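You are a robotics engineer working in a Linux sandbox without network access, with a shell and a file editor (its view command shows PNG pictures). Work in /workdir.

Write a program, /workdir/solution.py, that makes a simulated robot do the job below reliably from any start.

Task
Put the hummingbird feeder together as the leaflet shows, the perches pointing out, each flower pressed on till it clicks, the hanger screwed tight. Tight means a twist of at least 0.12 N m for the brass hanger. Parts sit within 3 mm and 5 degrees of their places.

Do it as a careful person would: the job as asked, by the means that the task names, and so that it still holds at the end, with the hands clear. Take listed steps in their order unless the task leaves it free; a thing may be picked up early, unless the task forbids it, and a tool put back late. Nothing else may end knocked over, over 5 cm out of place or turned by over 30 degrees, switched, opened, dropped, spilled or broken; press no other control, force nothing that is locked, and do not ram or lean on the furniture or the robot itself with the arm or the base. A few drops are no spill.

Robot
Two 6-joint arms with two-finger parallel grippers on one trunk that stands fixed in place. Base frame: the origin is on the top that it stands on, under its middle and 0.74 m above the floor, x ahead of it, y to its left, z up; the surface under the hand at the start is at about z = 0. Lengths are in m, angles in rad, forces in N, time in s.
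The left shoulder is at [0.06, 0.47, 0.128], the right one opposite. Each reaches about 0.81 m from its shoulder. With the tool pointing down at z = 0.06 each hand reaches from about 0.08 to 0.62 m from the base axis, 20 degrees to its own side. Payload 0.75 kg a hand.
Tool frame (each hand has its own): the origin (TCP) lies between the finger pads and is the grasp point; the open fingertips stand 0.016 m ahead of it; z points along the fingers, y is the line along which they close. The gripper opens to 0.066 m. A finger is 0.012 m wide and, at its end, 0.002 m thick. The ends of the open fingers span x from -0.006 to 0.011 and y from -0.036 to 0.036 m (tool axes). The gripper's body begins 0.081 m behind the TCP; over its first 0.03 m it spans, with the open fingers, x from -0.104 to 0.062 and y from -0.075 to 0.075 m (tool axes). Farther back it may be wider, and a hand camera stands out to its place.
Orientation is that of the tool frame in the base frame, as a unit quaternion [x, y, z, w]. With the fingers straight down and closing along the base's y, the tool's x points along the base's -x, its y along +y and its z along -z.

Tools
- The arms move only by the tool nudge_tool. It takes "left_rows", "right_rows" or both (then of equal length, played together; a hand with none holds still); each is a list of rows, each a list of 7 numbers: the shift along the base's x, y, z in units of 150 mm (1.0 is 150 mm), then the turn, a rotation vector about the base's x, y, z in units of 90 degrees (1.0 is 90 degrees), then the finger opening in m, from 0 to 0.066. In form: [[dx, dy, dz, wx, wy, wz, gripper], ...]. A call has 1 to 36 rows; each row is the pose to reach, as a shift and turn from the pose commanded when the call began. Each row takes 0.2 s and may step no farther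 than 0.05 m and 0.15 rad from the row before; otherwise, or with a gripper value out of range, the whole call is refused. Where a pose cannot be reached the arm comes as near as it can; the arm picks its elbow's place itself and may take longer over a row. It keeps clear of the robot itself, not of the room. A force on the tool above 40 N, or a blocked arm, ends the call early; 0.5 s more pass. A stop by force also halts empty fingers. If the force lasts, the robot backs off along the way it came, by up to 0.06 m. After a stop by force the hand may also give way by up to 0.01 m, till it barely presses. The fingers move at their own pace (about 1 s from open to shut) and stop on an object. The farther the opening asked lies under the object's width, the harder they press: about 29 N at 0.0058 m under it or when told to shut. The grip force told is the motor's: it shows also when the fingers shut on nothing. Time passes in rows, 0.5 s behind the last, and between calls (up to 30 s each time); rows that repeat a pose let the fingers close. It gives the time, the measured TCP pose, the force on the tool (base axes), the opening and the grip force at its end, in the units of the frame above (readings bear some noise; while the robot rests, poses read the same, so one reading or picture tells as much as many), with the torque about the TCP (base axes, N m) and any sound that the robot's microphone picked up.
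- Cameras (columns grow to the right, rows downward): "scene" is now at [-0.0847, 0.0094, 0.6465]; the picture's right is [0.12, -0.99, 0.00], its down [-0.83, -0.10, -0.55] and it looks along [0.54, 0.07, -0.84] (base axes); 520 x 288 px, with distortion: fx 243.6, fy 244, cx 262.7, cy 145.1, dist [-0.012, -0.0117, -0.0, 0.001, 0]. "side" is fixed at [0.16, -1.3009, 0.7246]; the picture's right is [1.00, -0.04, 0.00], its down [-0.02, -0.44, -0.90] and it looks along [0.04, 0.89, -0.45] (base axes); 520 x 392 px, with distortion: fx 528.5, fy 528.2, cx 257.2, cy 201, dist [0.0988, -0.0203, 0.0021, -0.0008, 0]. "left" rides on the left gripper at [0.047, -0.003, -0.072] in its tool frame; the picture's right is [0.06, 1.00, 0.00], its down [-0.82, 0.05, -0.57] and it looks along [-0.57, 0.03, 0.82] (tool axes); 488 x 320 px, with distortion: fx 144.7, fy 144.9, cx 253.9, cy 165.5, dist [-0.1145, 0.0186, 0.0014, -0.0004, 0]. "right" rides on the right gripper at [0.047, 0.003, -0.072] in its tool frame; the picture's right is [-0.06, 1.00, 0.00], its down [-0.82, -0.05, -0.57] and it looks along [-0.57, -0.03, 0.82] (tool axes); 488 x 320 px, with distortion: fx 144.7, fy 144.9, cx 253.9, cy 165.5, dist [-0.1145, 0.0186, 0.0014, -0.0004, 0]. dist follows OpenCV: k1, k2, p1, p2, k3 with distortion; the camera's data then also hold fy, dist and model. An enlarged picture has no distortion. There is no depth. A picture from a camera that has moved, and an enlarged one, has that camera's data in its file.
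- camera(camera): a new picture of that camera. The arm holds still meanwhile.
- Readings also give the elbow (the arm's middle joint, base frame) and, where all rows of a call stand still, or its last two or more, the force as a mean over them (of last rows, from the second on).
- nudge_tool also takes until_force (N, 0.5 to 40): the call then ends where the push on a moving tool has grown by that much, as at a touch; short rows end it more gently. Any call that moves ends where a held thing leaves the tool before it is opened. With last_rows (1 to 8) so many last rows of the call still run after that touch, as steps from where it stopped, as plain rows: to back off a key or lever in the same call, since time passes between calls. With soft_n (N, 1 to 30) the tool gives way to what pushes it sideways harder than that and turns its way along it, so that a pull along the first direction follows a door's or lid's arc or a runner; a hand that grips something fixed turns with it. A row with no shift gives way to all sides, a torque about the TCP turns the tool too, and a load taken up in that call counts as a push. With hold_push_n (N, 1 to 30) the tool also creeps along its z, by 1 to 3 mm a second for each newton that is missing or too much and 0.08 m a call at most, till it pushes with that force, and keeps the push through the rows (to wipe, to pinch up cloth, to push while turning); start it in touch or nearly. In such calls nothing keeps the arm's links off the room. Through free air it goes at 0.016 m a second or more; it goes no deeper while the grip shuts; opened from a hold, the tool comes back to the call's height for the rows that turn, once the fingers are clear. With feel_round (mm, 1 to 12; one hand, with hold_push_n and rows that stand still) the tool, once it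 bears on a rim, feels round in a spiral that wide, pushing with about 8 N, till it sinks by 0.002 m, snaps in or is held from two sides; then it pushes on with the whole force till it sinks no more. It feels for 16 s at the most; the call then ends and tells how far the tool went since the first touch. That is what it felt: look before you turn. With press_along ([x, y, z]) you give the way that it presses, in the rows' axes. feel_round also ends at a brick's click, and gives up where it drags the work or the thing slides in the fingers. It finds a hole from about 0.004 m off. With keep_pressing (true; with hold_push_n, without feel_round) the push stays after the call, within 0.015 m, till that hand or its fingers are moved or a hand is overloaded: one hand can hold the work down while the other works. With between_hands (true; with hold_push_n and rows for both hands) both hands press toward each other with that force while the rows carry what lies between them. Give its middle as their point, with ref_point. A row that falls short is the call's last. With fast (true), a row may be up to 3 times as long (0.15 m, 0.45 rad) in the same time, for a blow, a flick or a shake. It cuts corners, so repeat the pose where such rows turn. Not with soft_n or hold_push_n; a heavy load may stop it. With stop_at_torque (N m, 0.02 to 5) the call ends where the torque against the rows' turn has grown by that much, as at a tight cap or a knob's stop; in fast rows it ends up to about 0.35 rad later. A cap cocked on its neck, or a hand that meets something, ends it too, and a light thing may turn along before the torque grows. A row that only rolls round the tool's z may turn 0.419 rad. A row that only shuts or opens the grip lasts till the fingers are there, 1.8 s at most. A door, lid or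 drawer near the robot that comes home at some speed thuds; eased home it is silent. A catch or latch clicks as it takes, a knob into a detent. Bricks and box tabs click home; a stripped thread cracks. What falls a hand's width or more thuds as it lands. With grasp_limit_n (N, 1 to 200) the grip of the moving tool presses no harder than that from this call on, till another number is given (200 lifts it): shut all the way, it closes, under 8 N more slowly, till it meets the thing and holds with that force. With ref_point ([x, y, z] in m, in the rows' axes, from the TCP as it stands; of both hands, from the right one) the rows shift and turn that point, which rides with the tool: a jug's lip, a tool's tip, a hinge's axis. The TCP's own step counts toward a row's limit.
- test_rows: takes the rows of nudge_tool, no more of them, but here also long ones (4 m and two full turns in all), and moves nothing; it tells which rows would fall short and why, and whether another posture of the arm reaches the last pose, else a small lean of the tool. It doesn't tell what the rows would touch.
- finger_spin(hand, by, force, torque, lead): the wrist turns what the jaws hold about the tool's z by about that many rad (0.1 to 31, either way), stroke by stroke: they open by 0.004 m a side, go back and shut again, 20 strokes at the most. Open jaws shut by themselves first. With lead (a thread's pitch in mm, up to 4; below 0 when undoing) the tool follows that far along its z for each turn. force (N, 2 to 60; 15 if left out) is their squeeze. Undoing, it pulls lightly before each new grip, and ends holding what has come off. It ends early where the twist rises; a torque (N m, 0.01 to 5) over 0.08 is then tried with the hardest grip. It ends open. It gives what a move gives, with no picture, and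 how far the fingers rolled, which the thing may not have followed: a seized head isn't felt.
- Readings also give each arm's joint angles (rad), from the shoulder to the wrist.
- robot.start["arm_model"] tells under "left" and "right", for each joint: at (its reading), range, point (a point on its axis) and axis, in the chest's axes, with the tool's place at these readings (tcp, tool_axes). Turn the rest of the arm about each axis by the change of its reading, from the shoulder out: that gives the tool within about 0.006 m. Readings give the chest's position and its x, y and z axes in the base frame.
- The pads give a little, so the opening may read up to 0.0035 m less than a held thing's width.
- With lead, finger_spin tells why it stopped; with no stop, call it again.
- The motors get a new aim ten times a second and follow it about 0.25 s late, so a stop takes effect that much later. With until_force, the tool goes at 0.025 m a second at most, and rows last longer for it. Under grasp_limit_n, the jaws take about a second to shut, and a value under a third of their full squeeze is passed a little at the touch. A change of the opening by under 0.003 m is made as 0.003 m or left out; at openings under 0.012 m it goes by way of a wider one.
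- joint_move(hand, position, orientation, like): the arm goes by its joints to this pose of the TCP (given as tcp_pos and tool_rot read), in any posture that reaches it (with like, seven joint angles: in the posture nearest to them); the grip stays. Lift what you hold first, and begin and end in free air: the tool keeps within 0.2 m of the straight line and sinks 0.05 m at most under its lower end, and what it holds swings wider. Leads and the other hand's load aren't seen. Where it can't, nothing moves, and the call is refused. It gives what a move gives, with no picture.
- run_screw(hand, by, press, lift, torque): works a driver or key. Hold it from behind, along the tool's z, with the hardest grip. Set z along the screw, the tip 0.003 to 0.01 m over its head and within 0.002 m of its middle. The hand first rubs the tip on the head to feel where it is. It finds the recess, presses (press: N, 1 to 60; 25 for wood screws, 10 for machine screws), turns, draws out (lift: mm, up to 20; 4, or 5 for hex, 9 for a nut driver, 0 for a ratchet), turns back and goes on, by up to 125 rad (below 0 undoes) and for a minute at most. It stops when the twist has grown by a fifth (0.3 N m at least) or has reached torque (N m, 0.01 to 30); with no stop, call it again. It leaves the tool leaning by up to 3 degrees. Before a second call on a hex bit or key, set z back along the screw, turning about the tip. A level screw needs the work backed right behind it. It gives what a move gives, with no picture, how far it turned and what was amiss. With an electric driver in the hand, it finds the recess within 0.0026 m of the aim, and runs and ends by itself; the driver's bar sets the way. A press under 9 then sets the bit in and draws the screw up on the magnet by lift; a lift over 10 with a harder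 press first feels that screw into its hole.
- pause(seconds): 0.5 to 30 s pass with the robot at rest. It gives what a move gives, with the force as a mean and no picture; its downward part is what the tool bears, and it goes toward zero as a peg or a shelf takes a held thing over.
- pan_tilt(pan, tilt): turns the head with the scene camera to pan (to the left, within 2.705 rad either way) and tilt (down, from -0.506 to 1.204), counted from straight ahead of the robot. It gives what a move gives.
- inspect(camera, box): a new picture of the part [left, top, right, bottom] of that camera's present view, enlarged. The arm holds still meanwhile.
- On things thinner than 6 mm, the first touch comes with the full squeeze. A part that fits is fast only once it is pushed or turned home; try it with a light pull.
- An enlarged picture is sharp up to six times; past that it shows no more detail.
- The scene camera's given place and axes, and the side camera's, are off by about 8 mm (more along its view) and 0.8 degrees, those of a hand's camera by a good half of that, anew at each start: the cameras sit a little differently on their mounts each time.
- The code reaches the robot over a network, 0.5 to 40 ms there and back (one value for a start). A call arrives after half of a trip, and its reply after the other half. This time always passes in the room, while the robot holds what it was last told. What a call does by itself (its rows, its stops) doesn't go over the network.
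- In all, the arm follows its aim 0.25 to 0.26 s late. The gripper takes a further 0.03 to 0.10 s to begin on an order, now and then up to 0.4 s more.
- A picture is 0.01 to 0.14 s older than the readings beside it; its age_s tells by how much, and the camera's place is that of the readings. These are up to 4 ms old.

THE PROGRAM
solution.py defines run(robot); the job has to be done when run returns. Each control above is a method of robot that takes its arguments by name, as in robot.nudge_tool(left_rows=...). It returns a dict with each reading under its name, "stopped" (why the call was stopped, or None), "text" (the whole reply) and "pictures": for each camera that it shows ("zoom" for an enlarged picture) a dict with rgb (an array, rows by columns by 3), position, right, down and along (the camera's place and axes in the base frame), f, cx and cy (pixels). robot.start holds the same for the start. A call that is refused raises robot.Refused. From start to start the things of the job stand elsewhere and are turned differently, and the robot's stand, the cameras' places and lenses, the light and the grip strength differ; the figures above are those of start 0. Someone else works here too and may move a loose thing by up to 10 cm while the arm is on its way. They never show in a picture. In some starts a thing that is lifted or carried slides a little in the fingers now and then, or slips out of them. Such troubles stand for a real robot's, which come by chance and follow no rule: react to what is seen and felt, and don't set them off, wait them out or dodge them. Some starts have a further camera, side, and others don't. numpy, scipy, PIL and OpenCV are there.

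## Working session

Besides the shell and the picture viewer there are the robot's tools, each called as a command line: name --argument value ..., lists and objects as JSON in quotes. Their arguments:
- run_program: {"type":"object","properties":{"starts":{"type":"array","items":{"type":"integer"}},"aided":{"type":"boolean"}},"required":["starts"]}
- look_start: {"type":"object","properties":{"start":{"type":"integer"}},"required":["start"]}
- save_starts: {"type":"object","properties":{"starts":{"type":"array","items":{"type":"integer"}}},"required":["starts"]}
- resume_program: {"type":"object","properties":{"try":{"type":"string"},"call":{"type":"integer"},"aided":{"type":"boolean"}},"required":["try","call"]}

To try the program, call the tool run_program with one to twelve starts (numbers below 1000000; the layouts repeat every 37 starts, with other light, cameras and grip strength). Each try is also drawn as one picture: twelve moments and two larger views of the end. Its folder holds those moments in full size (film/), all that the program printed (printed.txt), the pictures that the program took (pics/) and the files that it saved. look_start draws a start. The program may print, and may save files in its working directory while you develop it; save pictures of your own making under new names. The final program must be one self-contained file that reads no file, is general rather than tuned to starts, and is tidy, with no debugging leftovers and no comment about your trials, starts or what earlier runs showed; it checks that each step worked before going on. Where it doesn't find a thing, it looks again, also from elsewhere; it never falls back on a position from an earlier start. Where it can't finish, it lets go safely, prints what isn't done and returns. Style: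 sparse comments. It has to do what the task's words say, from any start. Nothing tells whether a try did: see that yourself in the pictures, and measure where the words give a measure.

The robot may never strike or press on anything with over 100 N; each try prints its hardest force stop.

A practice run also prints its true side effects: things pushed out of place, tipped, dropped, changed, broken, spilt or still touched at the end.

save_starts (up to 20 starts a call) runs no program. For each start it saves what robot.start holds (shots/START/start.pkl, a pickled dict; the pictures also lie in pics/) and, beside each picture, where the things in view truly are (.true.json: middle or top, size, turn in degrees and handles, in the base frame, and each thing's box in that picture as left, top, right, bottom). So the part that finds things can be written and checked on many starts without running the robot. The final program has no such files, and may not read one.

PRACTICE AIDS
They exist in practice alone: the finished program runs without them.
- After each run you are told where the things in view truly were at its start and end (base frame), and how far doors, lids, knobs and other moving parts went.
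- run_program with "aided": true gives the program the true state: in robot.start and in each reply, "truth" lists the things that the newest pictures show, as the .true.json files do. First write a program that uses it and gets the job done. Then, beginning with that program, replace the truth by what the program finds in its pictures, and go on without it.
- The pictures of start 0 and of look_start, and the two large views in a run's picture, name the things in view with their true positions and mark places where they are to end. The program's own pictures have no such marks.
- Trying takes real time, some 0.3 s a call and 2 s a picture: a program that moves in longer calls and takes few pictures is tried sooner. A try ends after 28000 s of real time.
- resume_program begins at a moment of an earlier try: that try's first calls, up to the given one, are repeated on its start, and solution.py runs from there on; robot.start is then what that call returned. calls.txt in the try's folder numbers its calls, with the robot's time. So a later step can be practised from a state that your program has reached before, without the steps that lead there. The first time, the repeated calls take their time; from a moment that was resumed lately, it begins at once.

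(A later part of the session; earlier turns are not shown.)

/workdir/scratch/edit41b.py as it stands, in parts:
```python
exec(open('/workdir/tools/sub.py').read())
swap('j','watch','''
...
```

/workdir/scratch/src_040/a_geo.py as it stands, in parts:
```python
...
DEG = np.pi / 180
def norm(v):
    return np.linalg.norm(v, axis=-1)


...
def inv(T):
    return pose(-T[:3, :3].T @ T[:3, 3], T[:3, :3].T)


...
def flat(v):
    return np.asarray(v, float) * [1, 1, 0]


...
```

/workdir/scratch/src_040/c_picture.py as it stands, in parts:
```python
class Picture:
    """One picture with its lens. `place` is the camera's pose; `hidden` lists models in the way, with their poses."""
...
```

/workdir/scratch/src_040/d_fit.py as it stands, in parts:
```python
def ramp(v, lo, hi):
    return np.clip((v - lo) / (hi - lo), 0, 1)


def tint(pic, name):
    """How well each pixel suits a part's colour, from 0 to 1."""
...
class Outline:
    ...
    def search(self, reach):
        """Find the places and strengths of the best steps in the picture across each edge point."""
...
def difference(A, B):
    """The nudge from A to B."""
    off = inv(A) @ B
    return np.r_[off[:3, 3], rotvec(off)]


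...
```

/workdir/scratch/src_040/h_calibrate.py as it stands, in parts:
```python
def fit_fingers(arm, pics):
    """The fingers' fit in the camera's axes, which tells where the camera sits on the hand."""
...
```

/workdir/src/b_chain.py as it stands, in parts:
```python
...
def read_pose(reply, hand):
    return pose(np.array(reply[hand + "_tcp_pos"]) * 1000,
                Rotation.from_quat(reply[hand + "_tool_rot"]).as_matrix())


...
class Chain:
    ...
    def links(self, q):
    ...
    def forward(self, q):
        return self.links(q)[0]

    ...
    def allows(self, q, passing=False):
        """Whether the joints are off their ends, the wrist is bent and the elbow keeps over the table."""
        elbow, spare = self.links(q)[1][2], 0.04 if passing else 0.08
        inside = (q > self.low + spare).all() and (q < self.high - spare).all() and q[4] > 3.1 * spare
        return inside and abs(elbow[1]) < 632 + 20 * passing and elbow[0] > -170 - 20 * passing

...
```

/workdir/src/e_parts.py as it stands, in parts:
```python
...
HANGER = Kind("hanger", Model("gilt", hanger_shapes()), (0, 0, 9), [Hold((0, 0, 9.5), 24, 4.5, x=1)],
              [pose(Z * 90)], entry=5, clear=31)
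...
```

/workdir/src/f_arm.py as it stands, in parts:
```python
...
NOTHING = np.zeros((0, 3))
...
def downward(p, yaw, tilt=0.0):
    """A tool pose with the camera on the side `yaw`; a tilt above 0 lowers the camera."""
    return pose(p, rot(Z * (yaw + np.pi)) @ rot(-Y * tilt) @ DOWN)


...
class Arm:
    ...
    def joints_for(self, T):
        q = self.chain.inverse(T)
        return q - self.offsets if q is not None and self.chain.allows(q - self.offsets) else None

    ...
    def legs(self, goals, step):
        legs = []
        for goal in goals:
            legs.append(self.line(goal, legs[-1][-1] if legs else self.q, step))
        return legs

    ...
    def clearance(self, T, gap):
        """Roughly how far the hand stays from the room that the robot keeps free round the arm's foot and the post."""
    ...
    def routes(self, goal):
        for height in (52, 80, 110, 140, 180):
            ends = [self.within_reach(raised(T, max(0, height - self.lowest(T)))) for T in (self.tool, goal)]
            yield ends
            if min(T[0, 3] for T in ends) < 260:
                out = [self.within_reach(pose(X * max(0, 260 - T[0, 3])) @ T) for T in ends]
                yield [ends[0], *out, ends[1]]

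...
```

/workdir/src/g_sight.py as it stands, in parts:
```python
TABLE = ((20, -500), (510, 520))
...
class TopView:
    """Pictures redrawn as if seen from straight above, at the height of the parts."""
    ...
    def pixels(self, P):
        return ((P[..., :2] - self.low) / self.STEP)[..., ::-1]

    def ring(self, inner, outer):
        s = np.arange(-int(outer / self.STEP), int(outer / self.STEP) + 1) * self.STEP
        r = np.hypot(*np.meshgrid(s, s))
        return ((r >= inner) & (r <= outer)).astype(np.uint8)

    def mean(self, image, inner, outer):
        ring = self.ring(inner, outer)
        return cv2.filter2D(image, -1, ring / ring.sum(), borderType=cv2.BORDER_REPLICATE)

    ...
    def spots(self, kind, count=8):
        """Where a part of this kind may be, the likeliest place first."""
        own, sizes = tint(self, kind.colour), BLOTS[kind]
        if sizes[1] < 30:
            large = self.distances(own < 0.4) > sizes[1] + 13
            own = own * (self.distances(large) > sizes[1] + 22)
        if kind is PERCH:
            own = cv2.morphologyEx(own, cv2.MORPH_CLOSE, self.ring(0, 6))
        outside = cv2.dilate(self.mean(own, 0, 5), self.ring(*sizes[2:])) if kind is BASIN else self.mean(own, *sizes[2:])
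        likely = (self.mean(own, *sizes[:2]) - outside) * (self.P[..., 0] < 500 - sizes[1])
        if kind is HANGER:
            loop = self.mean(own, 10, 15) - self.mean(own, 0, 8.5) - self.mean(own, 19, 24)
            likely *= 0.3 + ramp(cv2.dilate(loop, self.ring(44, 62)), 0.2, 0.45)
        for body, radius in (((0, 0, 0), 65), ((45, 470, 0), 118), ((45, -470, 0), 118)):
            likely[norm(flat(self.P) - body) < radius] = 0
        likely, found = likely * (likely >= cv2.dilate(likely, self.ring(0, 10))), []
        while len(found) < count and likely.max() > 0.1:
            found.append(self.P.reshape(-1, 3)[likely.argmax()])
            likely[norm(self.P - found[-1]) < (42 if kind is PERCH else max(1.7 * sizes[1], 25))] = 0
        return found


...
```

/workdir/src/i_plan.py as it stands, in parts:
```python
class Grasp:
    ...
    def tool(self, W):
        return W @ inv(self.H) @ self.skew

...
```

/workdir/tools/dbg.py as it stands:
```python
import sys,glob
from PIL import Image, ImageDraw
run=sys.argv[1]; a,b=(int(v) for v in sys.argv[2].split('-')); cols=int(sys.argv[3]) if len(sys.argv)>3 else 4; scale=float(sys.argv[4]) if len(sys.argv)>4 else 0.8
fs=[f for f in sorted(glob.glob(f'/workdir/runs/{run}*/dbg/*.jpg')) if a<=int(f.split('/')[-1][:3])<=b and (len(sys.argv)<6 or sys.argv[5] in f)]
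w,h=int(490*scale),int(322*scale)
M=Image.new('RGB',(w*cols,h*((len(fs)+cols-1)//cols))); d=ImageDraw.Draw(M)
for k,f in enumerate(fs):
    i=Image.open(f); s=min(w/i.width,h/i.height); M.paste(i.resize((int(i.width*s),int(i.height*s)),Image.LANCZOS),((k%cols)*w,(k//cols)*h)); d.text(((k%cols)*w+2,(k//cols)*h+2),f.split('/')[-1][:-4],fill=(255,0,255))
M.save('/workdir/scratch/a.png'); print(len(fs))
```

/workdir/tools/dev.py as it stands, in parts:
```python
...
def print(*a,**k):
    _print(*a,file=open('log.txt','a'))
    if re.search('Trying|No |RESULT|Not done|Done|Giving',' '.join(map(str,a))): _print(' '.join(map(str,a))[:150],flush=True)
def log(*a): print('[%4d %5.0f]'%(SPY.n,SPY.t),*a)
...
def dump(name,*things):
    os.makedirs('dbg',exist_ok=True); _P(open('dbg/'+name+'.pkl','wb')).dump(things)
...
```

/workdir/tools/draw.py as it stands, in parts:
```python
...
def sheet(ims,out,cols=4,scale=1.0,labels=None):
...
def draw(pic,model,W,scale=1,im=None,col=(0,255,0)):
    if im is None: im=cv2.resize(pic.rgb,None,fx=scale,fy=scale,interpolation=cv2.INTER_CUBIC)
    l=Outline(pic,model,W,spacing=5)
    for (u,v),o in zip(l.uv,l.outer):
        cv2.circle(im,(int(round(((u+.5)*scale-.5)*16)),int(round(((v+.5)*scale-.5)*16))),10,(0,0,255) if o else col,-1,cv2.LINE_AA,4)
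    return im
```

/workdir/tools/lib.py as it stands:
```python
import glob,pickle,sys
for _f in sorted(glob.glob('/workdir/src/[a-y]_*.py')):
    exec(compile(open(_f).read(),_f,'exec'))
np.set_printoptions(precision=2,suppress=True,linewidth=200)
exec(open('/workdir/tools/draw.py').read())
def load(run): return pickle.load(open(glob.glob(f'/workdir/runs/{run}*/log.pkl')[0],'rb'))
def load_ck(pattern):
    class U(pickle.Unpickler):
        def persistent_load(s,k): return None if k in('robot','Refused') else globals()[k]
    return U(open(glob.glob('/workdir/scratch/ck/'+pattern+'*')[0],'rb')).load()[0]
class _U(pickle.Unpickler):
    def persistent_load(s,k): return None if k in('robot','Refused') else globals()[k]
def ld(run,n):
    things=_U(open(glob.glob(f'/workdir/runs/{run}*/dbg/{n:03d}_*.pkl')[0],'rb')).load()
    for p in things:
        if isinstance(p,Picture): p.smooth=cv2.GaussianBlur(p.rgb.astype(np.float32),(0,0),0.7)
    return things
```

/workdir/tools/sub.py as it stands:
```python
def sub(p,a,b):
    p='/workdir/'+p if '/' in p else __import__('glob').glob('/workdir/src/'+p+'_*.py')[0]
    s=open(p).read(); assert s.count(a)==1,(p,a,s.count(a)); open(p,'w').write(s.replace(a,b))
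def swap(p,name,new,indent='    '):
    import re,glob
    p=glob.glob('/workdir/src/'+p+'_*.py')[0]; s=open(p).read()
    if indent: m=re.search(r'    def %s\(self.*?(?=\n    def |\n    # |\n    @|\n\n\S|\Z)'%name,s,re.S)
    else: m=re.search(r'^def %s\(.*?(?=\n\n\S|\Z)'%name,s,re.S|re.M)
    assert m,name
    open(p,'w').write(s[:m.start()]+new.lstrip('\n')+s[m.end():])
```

View /workdir/scratch/a.png

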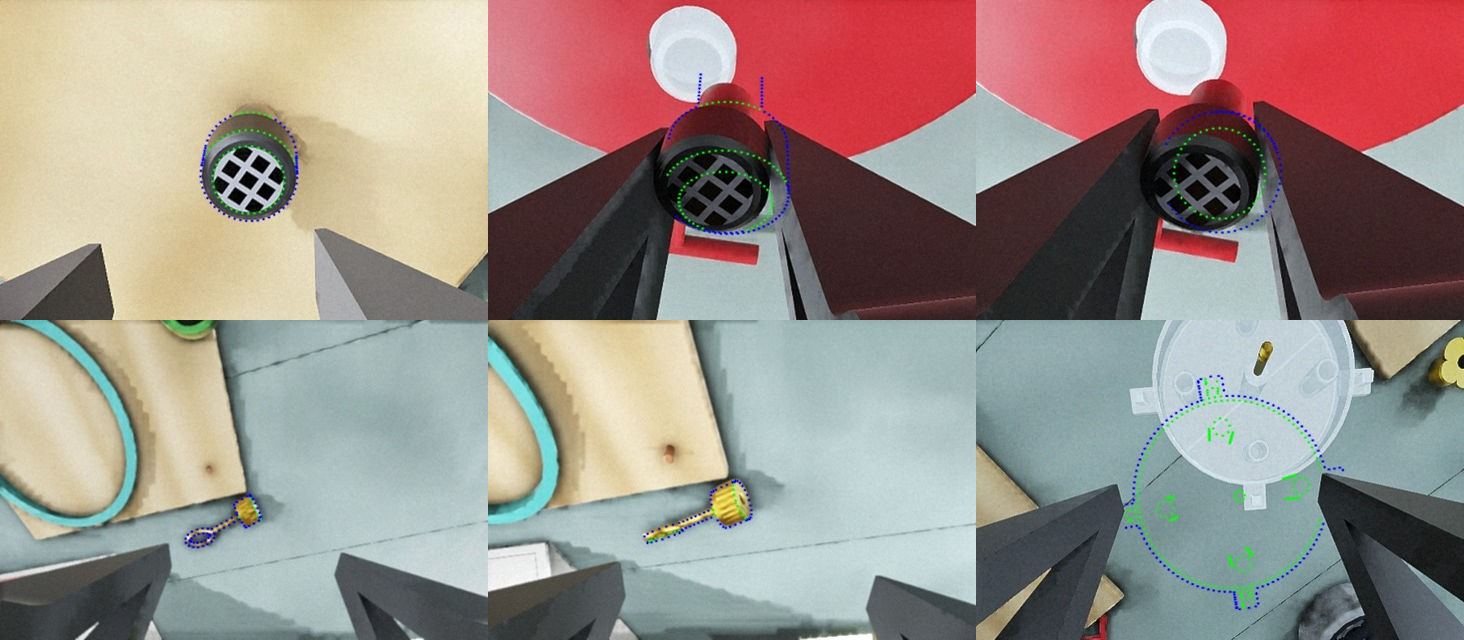

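```bash
cd /workdir && sed -n 1,24p runs/041_start17/log.txt | cut -c1-200; ls runs/041_start17/pics | head -60 | tr '\n' ' '; cat tools/draw.py; ls runs/041_start17; ls shots/17
```

```text
[  11     9]   feeder #1 score 0.99/0.57 share 1.00 [248.1  11.8   6.1] tilt 1@160 yaw 41
[  11     9] survey #2
[  15    15]   cal view [4] score 0.15/0.13 share 0.87
[  17    18]   cal view [5] score 0.11/0.13 share 0.93
[  19    21]   cal view [6] score 0.10/0.13 share 0.81
[  21    24]   cal view [7] score 0.20/0.15 share 1.00
[  23    27]   cal view [8] score 0.09/0.15 share 0.97
[  25    30]   cal view [9] score 0.09/0.09 share 0.80
Trying again: the views of the left hand do not agree
[  35    40]   feeder #10 score 1.00/0.58 share 1.00 [320.3  -3.5   6.6] tilt 1@165 yaw 40
[  35    40] survey #11
[  55    68] calibrated right [-0.8 -1.6  1.7  1.8 -0.6 -0.8] [318.7  -7.7   0. ] tilt 0@0 yaw 41 misfits [ 2.6  5.5  6.3  7.6  5.1  4.9 12.8] mount [ 2.6 -4.3 -2.2  0.2  0.9 -0.8]
[  61    72]   feeder #19 score 1.00/0.58 share 1.00 [320.3  -3.5   6.6] tilt 1@164 yaw 40
[  61    72] survey #20
[  61    72] site [320.3  -3.5   6.6] tilt 1@164 yaw 40 -> [250.  10.   0.] tilt 0@0 yaw 47
[  63    77]   feeder #21 score 1.00/0.68 share 1.00 [ 2.8 -1.9 -0.6  0.3 -0.6 -0. ]
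[  63    77]   grasp right <lambda> width 16 pitch 0 tilt 1 side 247 skew [0. 0. 0.] tests 0
[  65    80]   feeder #22 score 0.98/0.75 share 0.85 [-0.1 -0.1 -0.1 -0.  -0.3  0.1]
[  72    87]   picked gap 14.9 force 28.0
[  79    95]   set down [249.   10.7   3.2] tilt 0@-113 yaw 47
[  85    99]   feeder #23 score 0.99/0.57 share 1.00 [252.1  11.6   5.9] tilt 1@156 yaw -44
[  85    99] survey #24
[ 105   128] calibrated left [ 2.   0.2 -0.2 -5.4 -2.8 -1.7] [257.3   9.5   0. ] tilt 0@0 yaw -45 misfits [1.4 2.4 1.4 2.  1.  1.  3.5] mount [ 0.6  5.3 -4.1  0.   0.6  0.2]
[ 112   134]   feeder #32 score 0.99/0.57 share 1.00 [252.   11.6   6. ] tilt 1@158 yaw -44
000_left.json 000_left.png 000_right.json 000_right.png 000_scene.json 000_scene.png 000_side.json 000_side.png 007_scene.json 007_scene.png 008_zoom.json 008_zoom.png 009_zoom.json 009_zoom.png 010_zoom.json 010_zoom.png 011_zoom.json 011_zoom.png 012_zoom.json 012_zoom.png 014_zoom.json 014_zoom.png 017_zoom.json 017_zoom.png 019_zoom.json 019_zoom.png 022_zoom.json 022_zoom.png 024_zoom.json 024_zoom.png 027_zoom.json 027_zoom.png 029_zoom.json 029_zoom.png 037_zoom.json 037_zoom.png 038_zoom.json 038_zoom.png 039_zoom.json 039_zoom.png 040_zoom.json 040_zoom.png 041_zoom.json 041_zoom.png 044_zoom.json 044_zoom.png 046_zoom.json 046_zoom.png 049_zoom.json 049_zoom.png 051_zoom.json 051_zoom.png 053_zoom.json 053_zoom.png 056_zoom.json 056_zoom.png 058_zoom.json 058_zoom.png 068_zoom.json 068_zoom.png from PIL import Image
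def sheet(ims,out,cols=4,scale=1.0,labels=None):
    ims=[cv2.resize(np.ascontiguousarray(i),None,fx=scale,fy=scale,interpolation=cv2.INTER_CUBIC if scale>1 else cv2.INTER_AREA) for i in ims]
    w=max(i.shape[1] for i in ims);h=max(i.shape[0] for i in ims)
    M=np.zeros((h*((len(ims)+cols-1)//cols),w*cols,3),np.uint8)
    for k,i in enumerate(ims):
        y,x=(k//cols)*h,(k%cols)*w
        M[y:y+i.shape[0],x:x+i.shape[1]]=i
        cv2.putText(M,str(labels[k] if labels else k),(x+2,y+12),cv2.FONT_HERSHEY_SIMPLEX,0.45,(255,0,255),1)
    Image.fromarray(M).save(out)
def draw(pic,model,W,scale=1,im=None,col=(0,255,0)):
    if im is None: im=cv2.resize(pic.rgb,None,fx=scale,fy=scale,interpolation=cv2.INTER_CUBIC)
    l=Outline(pic,model,W,spacing=5)
    for (u,v),o in zip(l.uv,l.outer):
        cv2.circle(im,(int(round(((u+.5)*scale-.5)*16)),int(round(((v+.5)*scale-.5)*16))),10,(0,0,255) if o else col,-1,cv2.LINE_AA,4)
    return im
calls.txt
dbg
film
film.png
log.txt
pics
printed.txt
solution.py
pics
start.pkl
```

```bash
cd /workdir && cat runs/041_start17/pics/044_zoom.json | head -c 600; echo; cat runs/041_start17/pics/000_right.json | head -c 600; echo; sed -n 40,60p runs/041_start17/calls.txt | cut -c1-150; cat > scratch/t8.py <<'E'
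exec(open('/workdir/tools/lib.py').read())
import json,types
def pic(run,n,name='zoom'):
    d=json.load(open(f'runs/{run}/pics/{n:03d}_{name}.json')); d['rgb']=np.array(Image.open(f'runs/{run}/pics/{n:03d}_{name}.png').convert('RGB')); return Picture(d)
if __name__=='__main__':
    start=pickle.load(open('shots/17/start.pkl','rb'))
    told=inv(read_pose(start,'right'))@Picture(start['pictures']['right']).place
    pics=[pic('041_start17',n) for n in (44,46,49,51,53,56,58)]
    arm=types.SimpleNamespace(gap=66,told_mount=told,mount=told)
    ims=[]
    for k in (1,3,7):
        f=fit_fingers(arm,pics[:k]); arm.mount=inv(f.W); print(k,f.score,f.share,difference(told,arm.mount)/np.r_[1,1,1,DEG,DEG,DEG])
    ims=[draw(p,f.model,f.W) for p in f.pics]
    for k in range(7):
        arm.mount=told; f=fit_fingers(arm,pics[k:k+1]); print(k,f.score,f.share,difference(told,inv(f.W))/np.r_[1,1,1,DEG,DEG,DEG])
    sheet(ims[:6],'scratch/a.png',3,1)
E
python3 scratch/t8.py
```

```text
{"position": [0.2562, -0.1173, 0.2877], "right": [-0.8467, 0.5321, 0.0035], "down": [0.4394, 0.6954, 0.5687], "along": [0.3002, 0.4831, -0.8225], "f": 256.5, "cx": 244.4, "cy": 220.3, "age_s": 0.028}
{"position": [0.3178, -0.3434, 0.3157], "right": [0.0582, 0.9982, -0.0091], "down": [0.8266, -0.0431, 0.5611], "along": [0.5597, -0.0402, -0.8277], "f": 144.7, "cx": 253.9, "cy": 165.5, "fy": 144.9, "dist": [-0.1145, 0.0186, 0.0014, -0.0004, 0], "model": "radial", "age_s": 0.057}
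40 50.3 s nudge_tool
41 50.3 s inspect
42 52.6 s nudge_tool
43 52.6 s inspect
44 55.0 s nudge_tool
45 55.0 s inspect
46 58.4 s nudge_tool
47 58.4 s inspect
48 61.8 s nudge_tool
49 61.9 s inspect
50 63.3 s nudge_tool
51 64.2 s nudge_tool
52 65.2 s nudge_tool
53 66.1 s nudge_tool
54 67.1 s nudge_tool
55 68.0 s nudge_tool
56 72.0 s nudge_tool
57 72.0 s inspect
58 72.1 s inspect
59 72.2 s inspect
60 72.2 s inspect
1 0.713891039816268 0.9861111111111112 [ 2.87 -4.26 -2.3   0.17  0.76 -0.77]
3 0.7330820115134083 0.9861111111111112 [ 2.71 -4.25 -2.31  0.16  0.84 -0.79]
7 0.7698846415544651 0.9861111111111112 [ 2.62 -4.24 -2.33  0.17  0.9  -0.79]
0 0.713891039816268 0.9861111111111112 [ 2.87 -4.26 -2.3   0.17  0.76 -0.77]
1 0.8540847855789842 0.8895348837209303 [ 3.11 -4.42 -2.29  0.08  0.63 -0.76]
2 0.6266261248204575 0.8823529411764706 [ 2.98 -4.33 -2.44  0.09  0.68 -0.82]
3 0.9387676246015676 1.0 [  6.77  -1.9  -10.41   0.25   0.15   0.4 ]
4 0.9506279477769981 0.9289940828402367 [  6.65  -1.92 -10.51   0.23   0.23   0.45]
5 0.8311305342061496 0.8352272727272727 [ 2.84 -4.38 -2.23  0.11  0.76 -0.78]
6 0.8874164058064583 0.8388888888888889 [ 2.66 -4.42 -2.12  0.16  0.83 -0.8 ]
```

View /workdir/scratch/a.png

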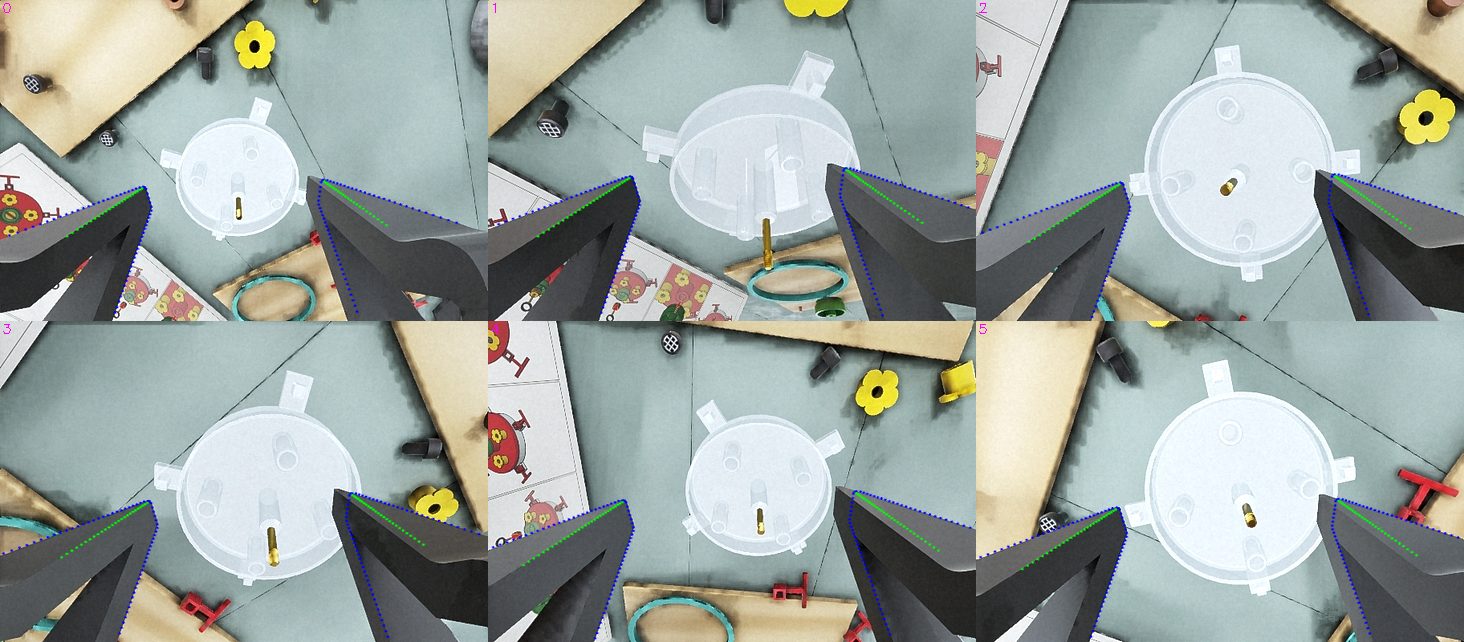

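```bash
cd /workdir && grep -n -A14 "CHECKPOINT ant moat" runs/041_start20/log.txt | cut -c1-200; cat > scratch/t5.py <<'E'
exec(open('/workdir/tools/lib.py').read())
job=load_ck('595.6'); arm=job.arms[0]
pics=ld('041_start23',35)[:2]; arm.offsets=np.array([-0.7,-0.1,-0.4,2.8,-0.8,-4.9])*DEG
print(pics[0].q,pics[0].tool[:3,3]); arm.q=pics[1].q; arm.gap=arm.opening=66
print(arm.q,arm.tool,arm.clearance(arm.tool,66),arm.chain.allows(arm.q),arm.joints_for(arm.tool),arm.chain.links(arm.q)[1][2])
goal=downward([270,560,200],np.pi); tall=NOTHING
least=min(8, *(arm.clearance(T, 66) - 2 for T in (arm.tool, goal)))
for stops in arm.routes(goal):
    try: legs=arm.legs(stops+[goal],40)
    except Trouble as e: print(e); continue
    across = np.array(sum(legs[1:-1], legs[0][-1:]))
    poses = [arm.chain.forward(q + arm.offsets) for q in across]
    print([int(arm.chain.allows(q,True)) for q in across],min(map(arm.lowest,poses)),[round(arm.clearance(T,66)) for T in poses],least)
    print([tuple(arm.chain.links(q)[1][2][:2].round().astype(int).tolist()) for q in across]); print(across[:8])
    if len(stops)>2: break
print(arm.chain.low,arm.chain.high)
E
python3 scratch/t5.py; ls runs/041_start20/dbg/*top.jpg | tail -3
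```

```text
258:[ 701   873] CHECKPOINT ant moat call 701 t 872.8
259-[ 706   873]   feeder #160 score 0.96/0.86 share 1.00 [212.8   4.4   8.7] tilt 1@84 yaw 38
260-[ 706   873] survey #161
261-[ 710   881] identify hanger #162 #163 score 0.94/0.87 share 1.00 [475.3 367.3   9.6] tilt 91@-73 yaw 18
262-[ 710   881]   grasp left lying width 24 pitch 96 tilt 16 side -73 skew [0. 0. 0.] tests 12
263-[ 712   889]   follow hanger #164 score 0.91/0.94 share 1.00 [-0.8  0.4  0.   0.5  0.4 -0.2]
264-[ 721   897]   picked gap 24.1 force 32.3
265-[ 722   897]   held #165 score 0.98/0.90 share 0.92 hold moved [-0.3  0.   1.5] [-2.3  1.   2.8]
266-[ 733   913]   set down [366.5 381.   12.4] tilt 99@157 yaw -95
267-[ 741   916]   feeder #166 score 0.96/0.86 share 1.00 [212.7   4.4   8.7] tilt 1@85 yaw 38
268-[ 741   916] survey #167
269-Trying again: no hanger is in sight
270-[ 758   938]   feeder #168 score 0.96/0.86 share 1.00 [212.8   4.4   8.6] tilt 1@86 yaw 38
271-[ 758   938] survey #169
272-Trying again: no hanger is in sight
[ 1.44 -0.72  2.37 -0.05  1.52  0.09] [ 79.66 325.62 173.34]
[ 2.42 -0.78  2.48 -0.41  1.55  1.97] [[ -0.8    0.53   0.3   23.14]
 [  0.48   0.85  -0.21 341.25]
 [ -0.36  -0.02  -0.93 159.95]
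 [  0.     0.     0.     1.  ]] 37.11055543959637 True [ 2.42 -0.78  2.48 -0.41  1.55  1.97] [185.71 581.42 383.54]
[1, 1, 1, 0, 0, 1, 1, 1, 1, 1, 1] 141.95379140468546 [37, 22, 15, 19, 33, 45, 59, 81, 103, 127, 153] 8
[(186, 581), (183, 609), (162, 649), (99, 689), (-18, 686), (-115, 605), (-133, 519), (-108, 469), (-72, 446), (-37, 440), (-5, 443)]
[[ 2.42 -0.78  2.48 -0.41  1.55  1.97]
 [ 2.3  -0.85  2.49 -0.36  1.65  1.87]
 [ 2.09 -0.93  2.5  -0.32  1.73  1.7 ]
 [ 1.75 -1.01  2.5  -0.29  1.77  1.4 ]
 [ 1.22 -1.04  2.49 -0.27  1.75  0.93]
 [ 0.66 -1.    2.46 -0.23  1.68  0.43]
 [ 0.25 -0.9   2.41 -0.19  1.62  0.09]
 [-0.01 -0.78  2.35 -0.16  1.57 -0.1 ]]
[1, 1, 0, 1, 1, 1, 1, 1, 1, 1, 1, 1, 1, 1] 141.1919593655532 [37, 39, 52, 67, 80, 93, 111, 108, 111, 119, 130, 139, 153, 153] 8
[(186, 581), (143, 639), (59, 664), (-16, 640), (-52, 596), (-58, 561), (-48, 538), (-63, 526), (-71, 506), (-68, 482), (-55, 461), (-33, 447), (-5, 443), (-5, 443)]
[[ 2.42 -0.78  2.48 -0.41  1.55  1.97]
 [ 2.03 -0.86  2.5  -0.34  1.51  1.55]
 [ 1.57 -0.88  2.5  -0.26  1.43  1.08]
 [ 1.15 -0.85  2.48 -0.15  1.34  0.66]
 [ 0.85 -0.78  2.46 -0.07  1.25  0.35]
 [ 0.66 -0.7   2.43 -0.02  1.14  0.15]
 [ 0.56 -0.63  2.41 -0.02  1.01  0.07]
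 [ 0.43 -0.65  2.38 -0.03  1.12  0.04]]
[-3.05 -1.82  0.03 -3.05 -1.83 -3.05] [3.05 1.22 3.11 3.05 2.2  3.05]
runs/041_start20/dbg/185_top.jpg
runs/041_start20/dbg/187_top.jpg
runs/041_start20/dbg/189_top.jpg
```

```bash
cd /workdir && python3 tools/dbg.py 041_start20 164-169 3 1.0; sed -n 733,760p runs/041_start20/calls.txt | tr '\n' ';' | cut -c1-900
```

```text
6
733 912.6 s nudge_tool;734 914.2 s nudge_tool;735 914.2 s inspect;736 916.2 s nudge_tool;737 916.2 s inspect;738 916.2 s inspect;739 916.2 s inspect;740 916.2 s inspect;741 916.4 s inspect;742 920.9 s nudge_tool;743 920.9 s inspect;744 923.2 s nudge_tool;745 923.2 s inspect;746 925.4 s nudge_tool;747 925.4 s inspect;748 928.9 s nudge_tool;749 932.3 s nudge_tool;750 932.3 s inspect;751 934.6 s nudge_tool;752 934.6 s inspect;753 937.9 s nudge_tool;754 937.9 s inspect;755 937.9 s inspect;756 937.9 s inspect;757 937.9 s inspect;758 938.0 s inspect;759 942.5 s nudge_tool;760 942.6 s inspect;
```

View /workdir/scratch/a.png

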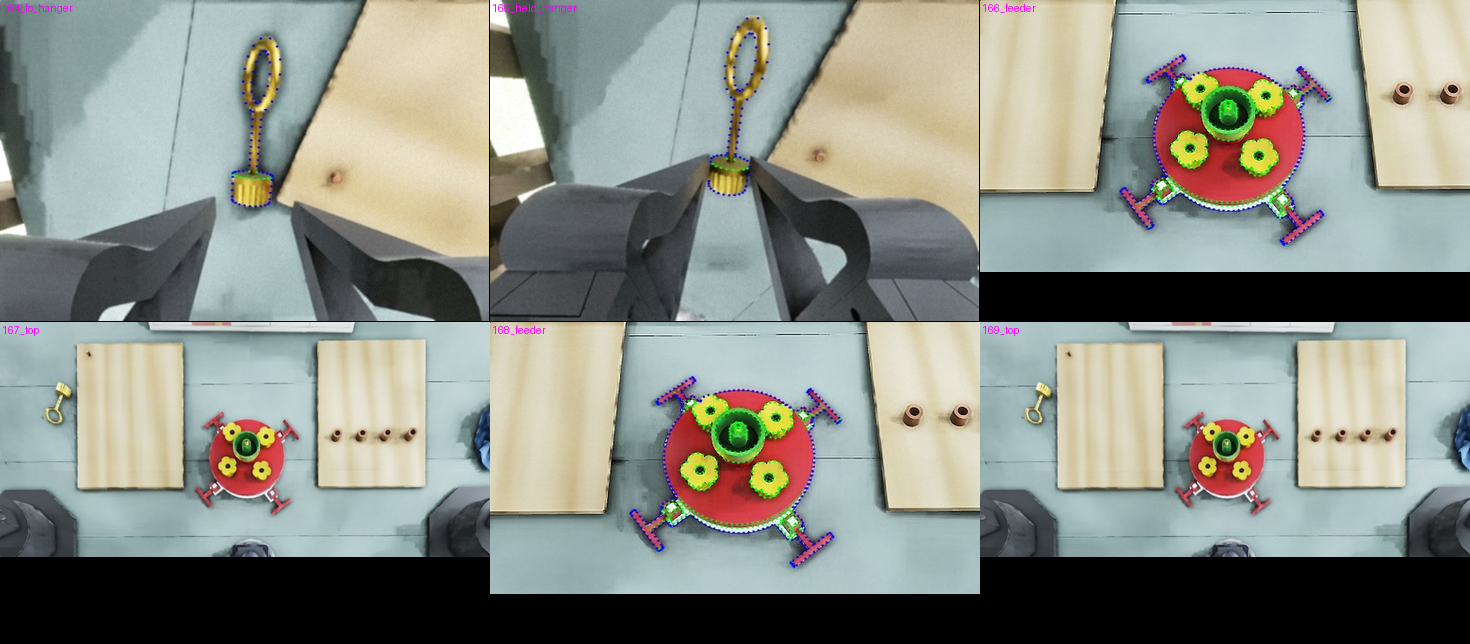

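```bash
cd /workdir && cat > scratch/t9.py <<'E'
exec(open('/workdir/scratch/t8.py').read().replace("__name__=='__main__'","0"))
import os
*pics,seen=ld('041_start20',167)
top=TopView(pics,*TABLE)
def crop(im): 
    v=top.pixels(np.array([350.,390,0])).astype(int); return cv2.resize(im[v[1]-45:v[1]+45,v[0]-45:v[0]+45],None,fx=3.5,fy=3.5,interpolation=cv2.INTER_NEAREST)
g=lambda a:np.dstack([np.clip(a*255,0,255).astype(np.uint8)]*3)
own=tint(top,'brass'); print((top.mean(own,0,10)-top.mean(own,45,55))[200:260,570:620].max())
hsv=cv2.cvtColor(top.smooth/255,cv2.COLOR_RGB2HSV)
fs=sorted(int(os.path.basename(f)[:3]) for f in glob.glob('runs/041_start20/pics/*_zoom.png') if len(os.path.basename(f))==12)
n=[k for k in fs if k>=735][:1]; print([k for k in fs if 725<k<800])
ims=[crop(top.smooth.astype(np.uint8)),crop(g(own)),crop(g(hsv[...,1])),crop(g(tint(top,'gilt')))]
pickle.dump(ims,open('scratch/ims.pkl','wb')); sheet(ims,'scratch/a.png',4,1)
E
python3 scratch/t9.py; ls runs/041_start20/pics | wc -l
```

```text
0.23096882
[727, 729, 736, 737, 753, 756, 757, 758, 759, 760, 762, 764, 766, 776, 790, 792, 793, 794, 795, 796, 798]
644
```

View /workdir/scratch/a.png

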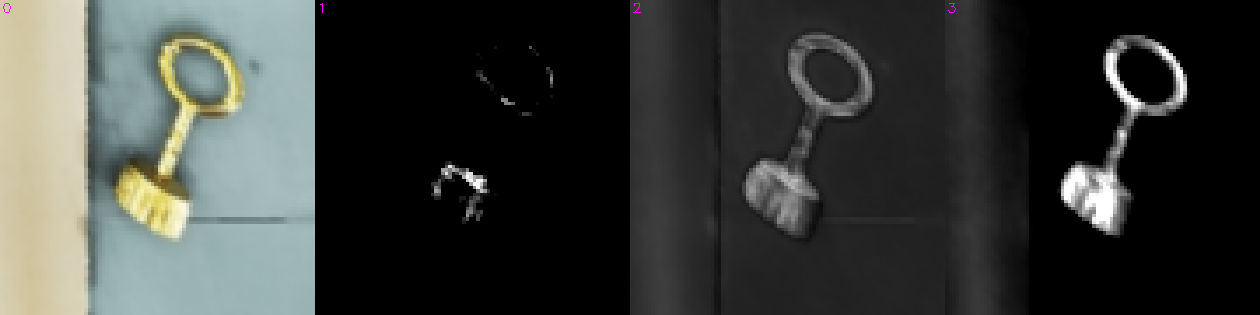

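```bash
cd /workdir && cat > scratch/t10.py <<'E'
exec(open('/workdir/tools/lib.py').read())
import re,multiprocessing as mp
cv2.setNumThreads(1)
cases=[]
for d in sorted(glob.glob('runs/03[6-9]_*')+glob.glob('runs/04*')):
    last=None
    for l in open(d+'/log.txt'):
        m=re.search(r'survey #(\d+)',l)
        if m: last=int(m[1])
        m=re.search(r'identify hanger #(\d+) #(\d+) score.*?\[(.*?)\]',l)
        if m:
            p=np.array(m[3].split(),float)
            if last: cases.append((d[5:],last,p,'top'))
            cases.append((d[5:],int(m[2]),p,'hand')); last=None
cases+=[('041_start20',167,np.array([366,381,12.]),'top')]
def one(c):
    run,n,p,w=c; th=ld(run+'/',n) if 0 else _U(open(glob.glob(f'runs/{run}/dbg/{n:03d}_*.pkl')[0],'rb')).load()
    pics=[q for q in th if isinstance(q,Picture)]
    for q in pics: q.smooth=cv2.GaussianBlur(q.rgb.astype(np.float32),(0,0),0.7)
    out=[]
    for pp in ([pics] if w=='top' else [pics[:1],pics[1:]]):
        top=TopView(pp,*TABLE) if w=='top' else TopView(pp,p-130,p+130)
        S=top.spots(HANGER); d=[norm(flat(s-p)) for s in S]
        out.append((next((k for k,v in enumerate(d) if v<28),-1),len(S)))
    return run,n,w,out
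with mp.Pool(2) as P: R=P.map(one,cases,2)
print(len(R),'mean spots',np.mean([r[3][0][1] for r in R]))
for r in R:
    if any(o[0] for o in r[3]): print(r)
E
python3 scratch/t10.py; python3 - <<'E'
exec(open('/workdir/tools/sub.py').read())
sub('g','''        if sizes[1] < 30:
''','''        if kind is HANGER:
            own = np.maximum(own, ramp(cv2.morphologyEx(tint(self, "gilt"), cv2.MORPH_TOPHAT, self.ring(0, 20)), 0.25, 0.7))
        if sizes[1] < 30:
''')
E
python3 scratch/t10.py
```

```text
168 mean spots 3.2202380952380953
('036_start4', 33, 'top', [(-1, 5)])
('036_start4', 174, 'top', [(-1, 6)])
('037_start4', 47, 'top', [(-1, 6)])
('038_start6', 24, 'top', [(-1, 6)])
('038_start6', 159, 'top', [(-1, 6)])
('039_start10', 196, 'hand', [(3, 5), (2, 6)])
('039_start13', 24, 'top', [(1, 6)])
('039_start15', 37, 'top', [(5, 6)])
('039_start15', 191, 'top', [(5, 6)])
('040_start19', 24, 'top', [(3, 5)])
('040_start19', 167, 'top', [(4, 5)])
('041_start20', 161, 'top', [(1, 5)])
('041_start37', 163, 'top', [(4, 6)])
('041_start20', 167, 'top', [(-1, 4)])
168 mean spots 3.4404761904761907
('036_start2', 24, 'top', [(1, 8)])
('036_start4', 33, 'top', [(-1, 6)])
('036_start4', 174, 'top', [(-1, 6)])
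('036_start6', 45, 'top', [(-1, 6)])
('037_start4', 47, 'top', [(-1, 6)])
('038_start6', 24, 'top', [(-1, 6)])
('038_start6', 159, 'top', [(-1, 6)])
('039_start10', 196, 'hand', [(2, 5), (0, 5)])
('039_start13', 214, 'top', [(-1, 7)])
('039_start15', 37, 'top', [(5, 6)])
('039_start15', 191, 'top', [(5, 6)])
('040_start19', 24, 'top', [(4, 6)])
('040_start19', 167, 'top', [(4, 6)])
('040_start50', 24, 'top', [(2, 8)])
('041_start20', 24, 'top', [(1, 5)])
```

```bash
cd /workdir && cat >> scratch/t10.py <<'E'
if len(sys.argv)>1:
    ims=[];lab=[]
    for c,r in zip(cases,R):
        if c[3]=='top' and r[3][0][0]:
            pics=ld(c[0]+'/'*0,c[1])[:-1] if 0 else [q for q in _U(open(glob.glob(f'runs/{c[0]}/dbg/{c[1]:03d}_*.pkl')[0],'rb')).load() if isinstance(q,Picture)]
            for q in pics: q.smooth=cv2.GaussianBlur(q.rgb.astype(np.float32),(0,0),0.7)
            top=TopView(pics,c[2]-110,c[2]+110); own=np.maximum(tint(top,'brass'), ramp(cv2.morphologyEx(tint(top, "gilt"), cv2.MORPH_TOPHAT, top.ring(0, 20)), 0.25, 0.7))
            ims.append(np.hstack([top.smooth.astype(np.uint8),np.dstack([(own*255).astype(np.uint8)]*3)])[::-1]); lab.append('%s %d %s'%(c[0][1:],r[3][0][0],c[2][:2].round()))
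    sheet(ims,'scratch/a.png',4,1.25,lab)
E
python3 scratch/t10.py 1 >/dev/null
```

```text
(no output)
```

View /workdir/scratch/a.png

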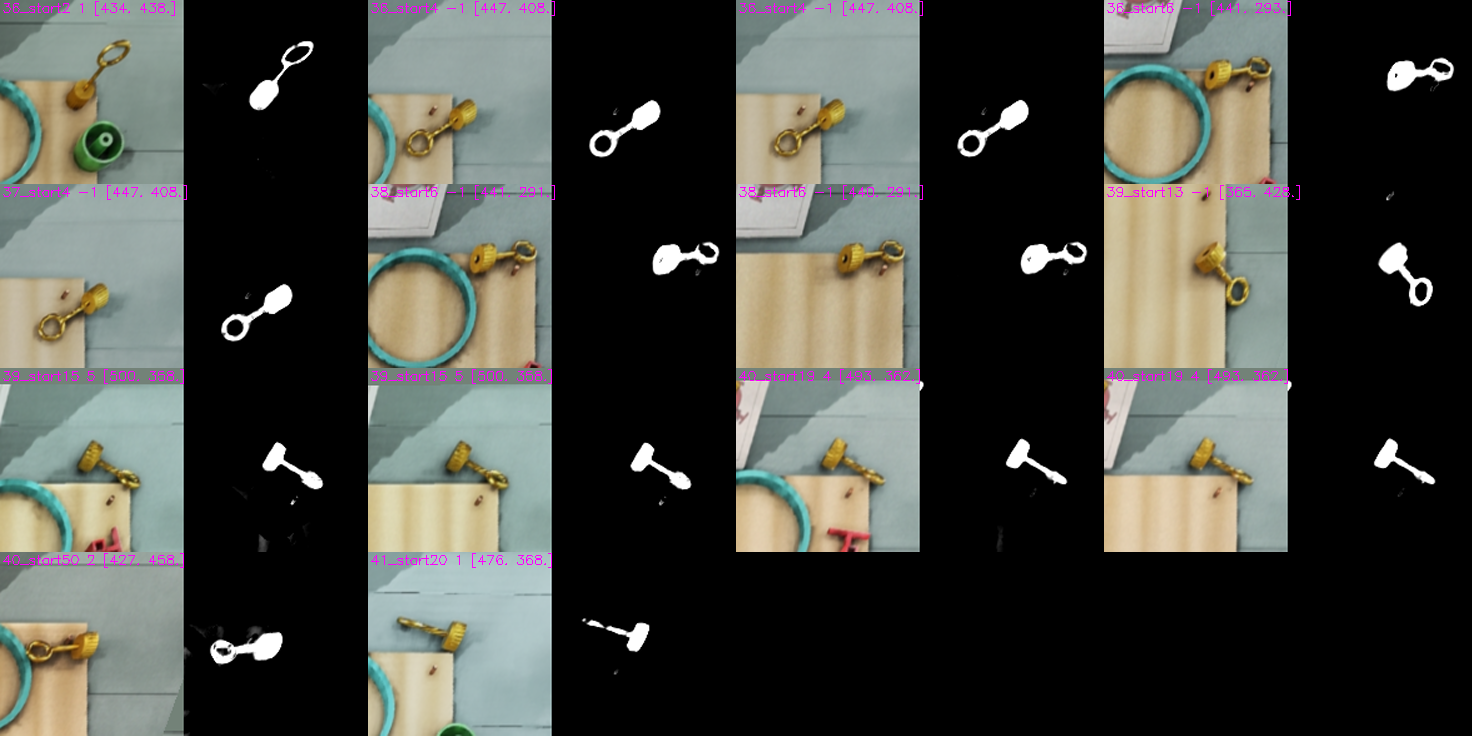

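```bash
cd /workdir && cat > scratch/t11.py <<'E'
exec(open('/workdir/scratch/t8.py').read().replace("__name__=='__main__'","0"))
ims=[]
for r in ('041_start20','041_start21','041_start22','041_start37','041_start18','041_start17'):
    n=int(sorted(glob.glob(f'runs/{r}/pics/*_scene.png'))[1].split('/')[-1][:3])
    top=TopView([pic(r,n,'scene')],(-50,-750),(750,750)); im=top.smooth.astype(np.uint8)
    a,b=top.pixels(np.array([20,-560,0.])).astype(int),top.pixels(np.array([560,580,0.])).astype(int)
    cv2.rectangle(im,tuple(map(int,a)),tuple(map(int,b)),(255,0,255),1); ims.append(im[::-1,::-1])
sheet(ims,'scratch/a.png',2,0.7)
E
python3 scratch/t11.py
```

```text
(no output)
```

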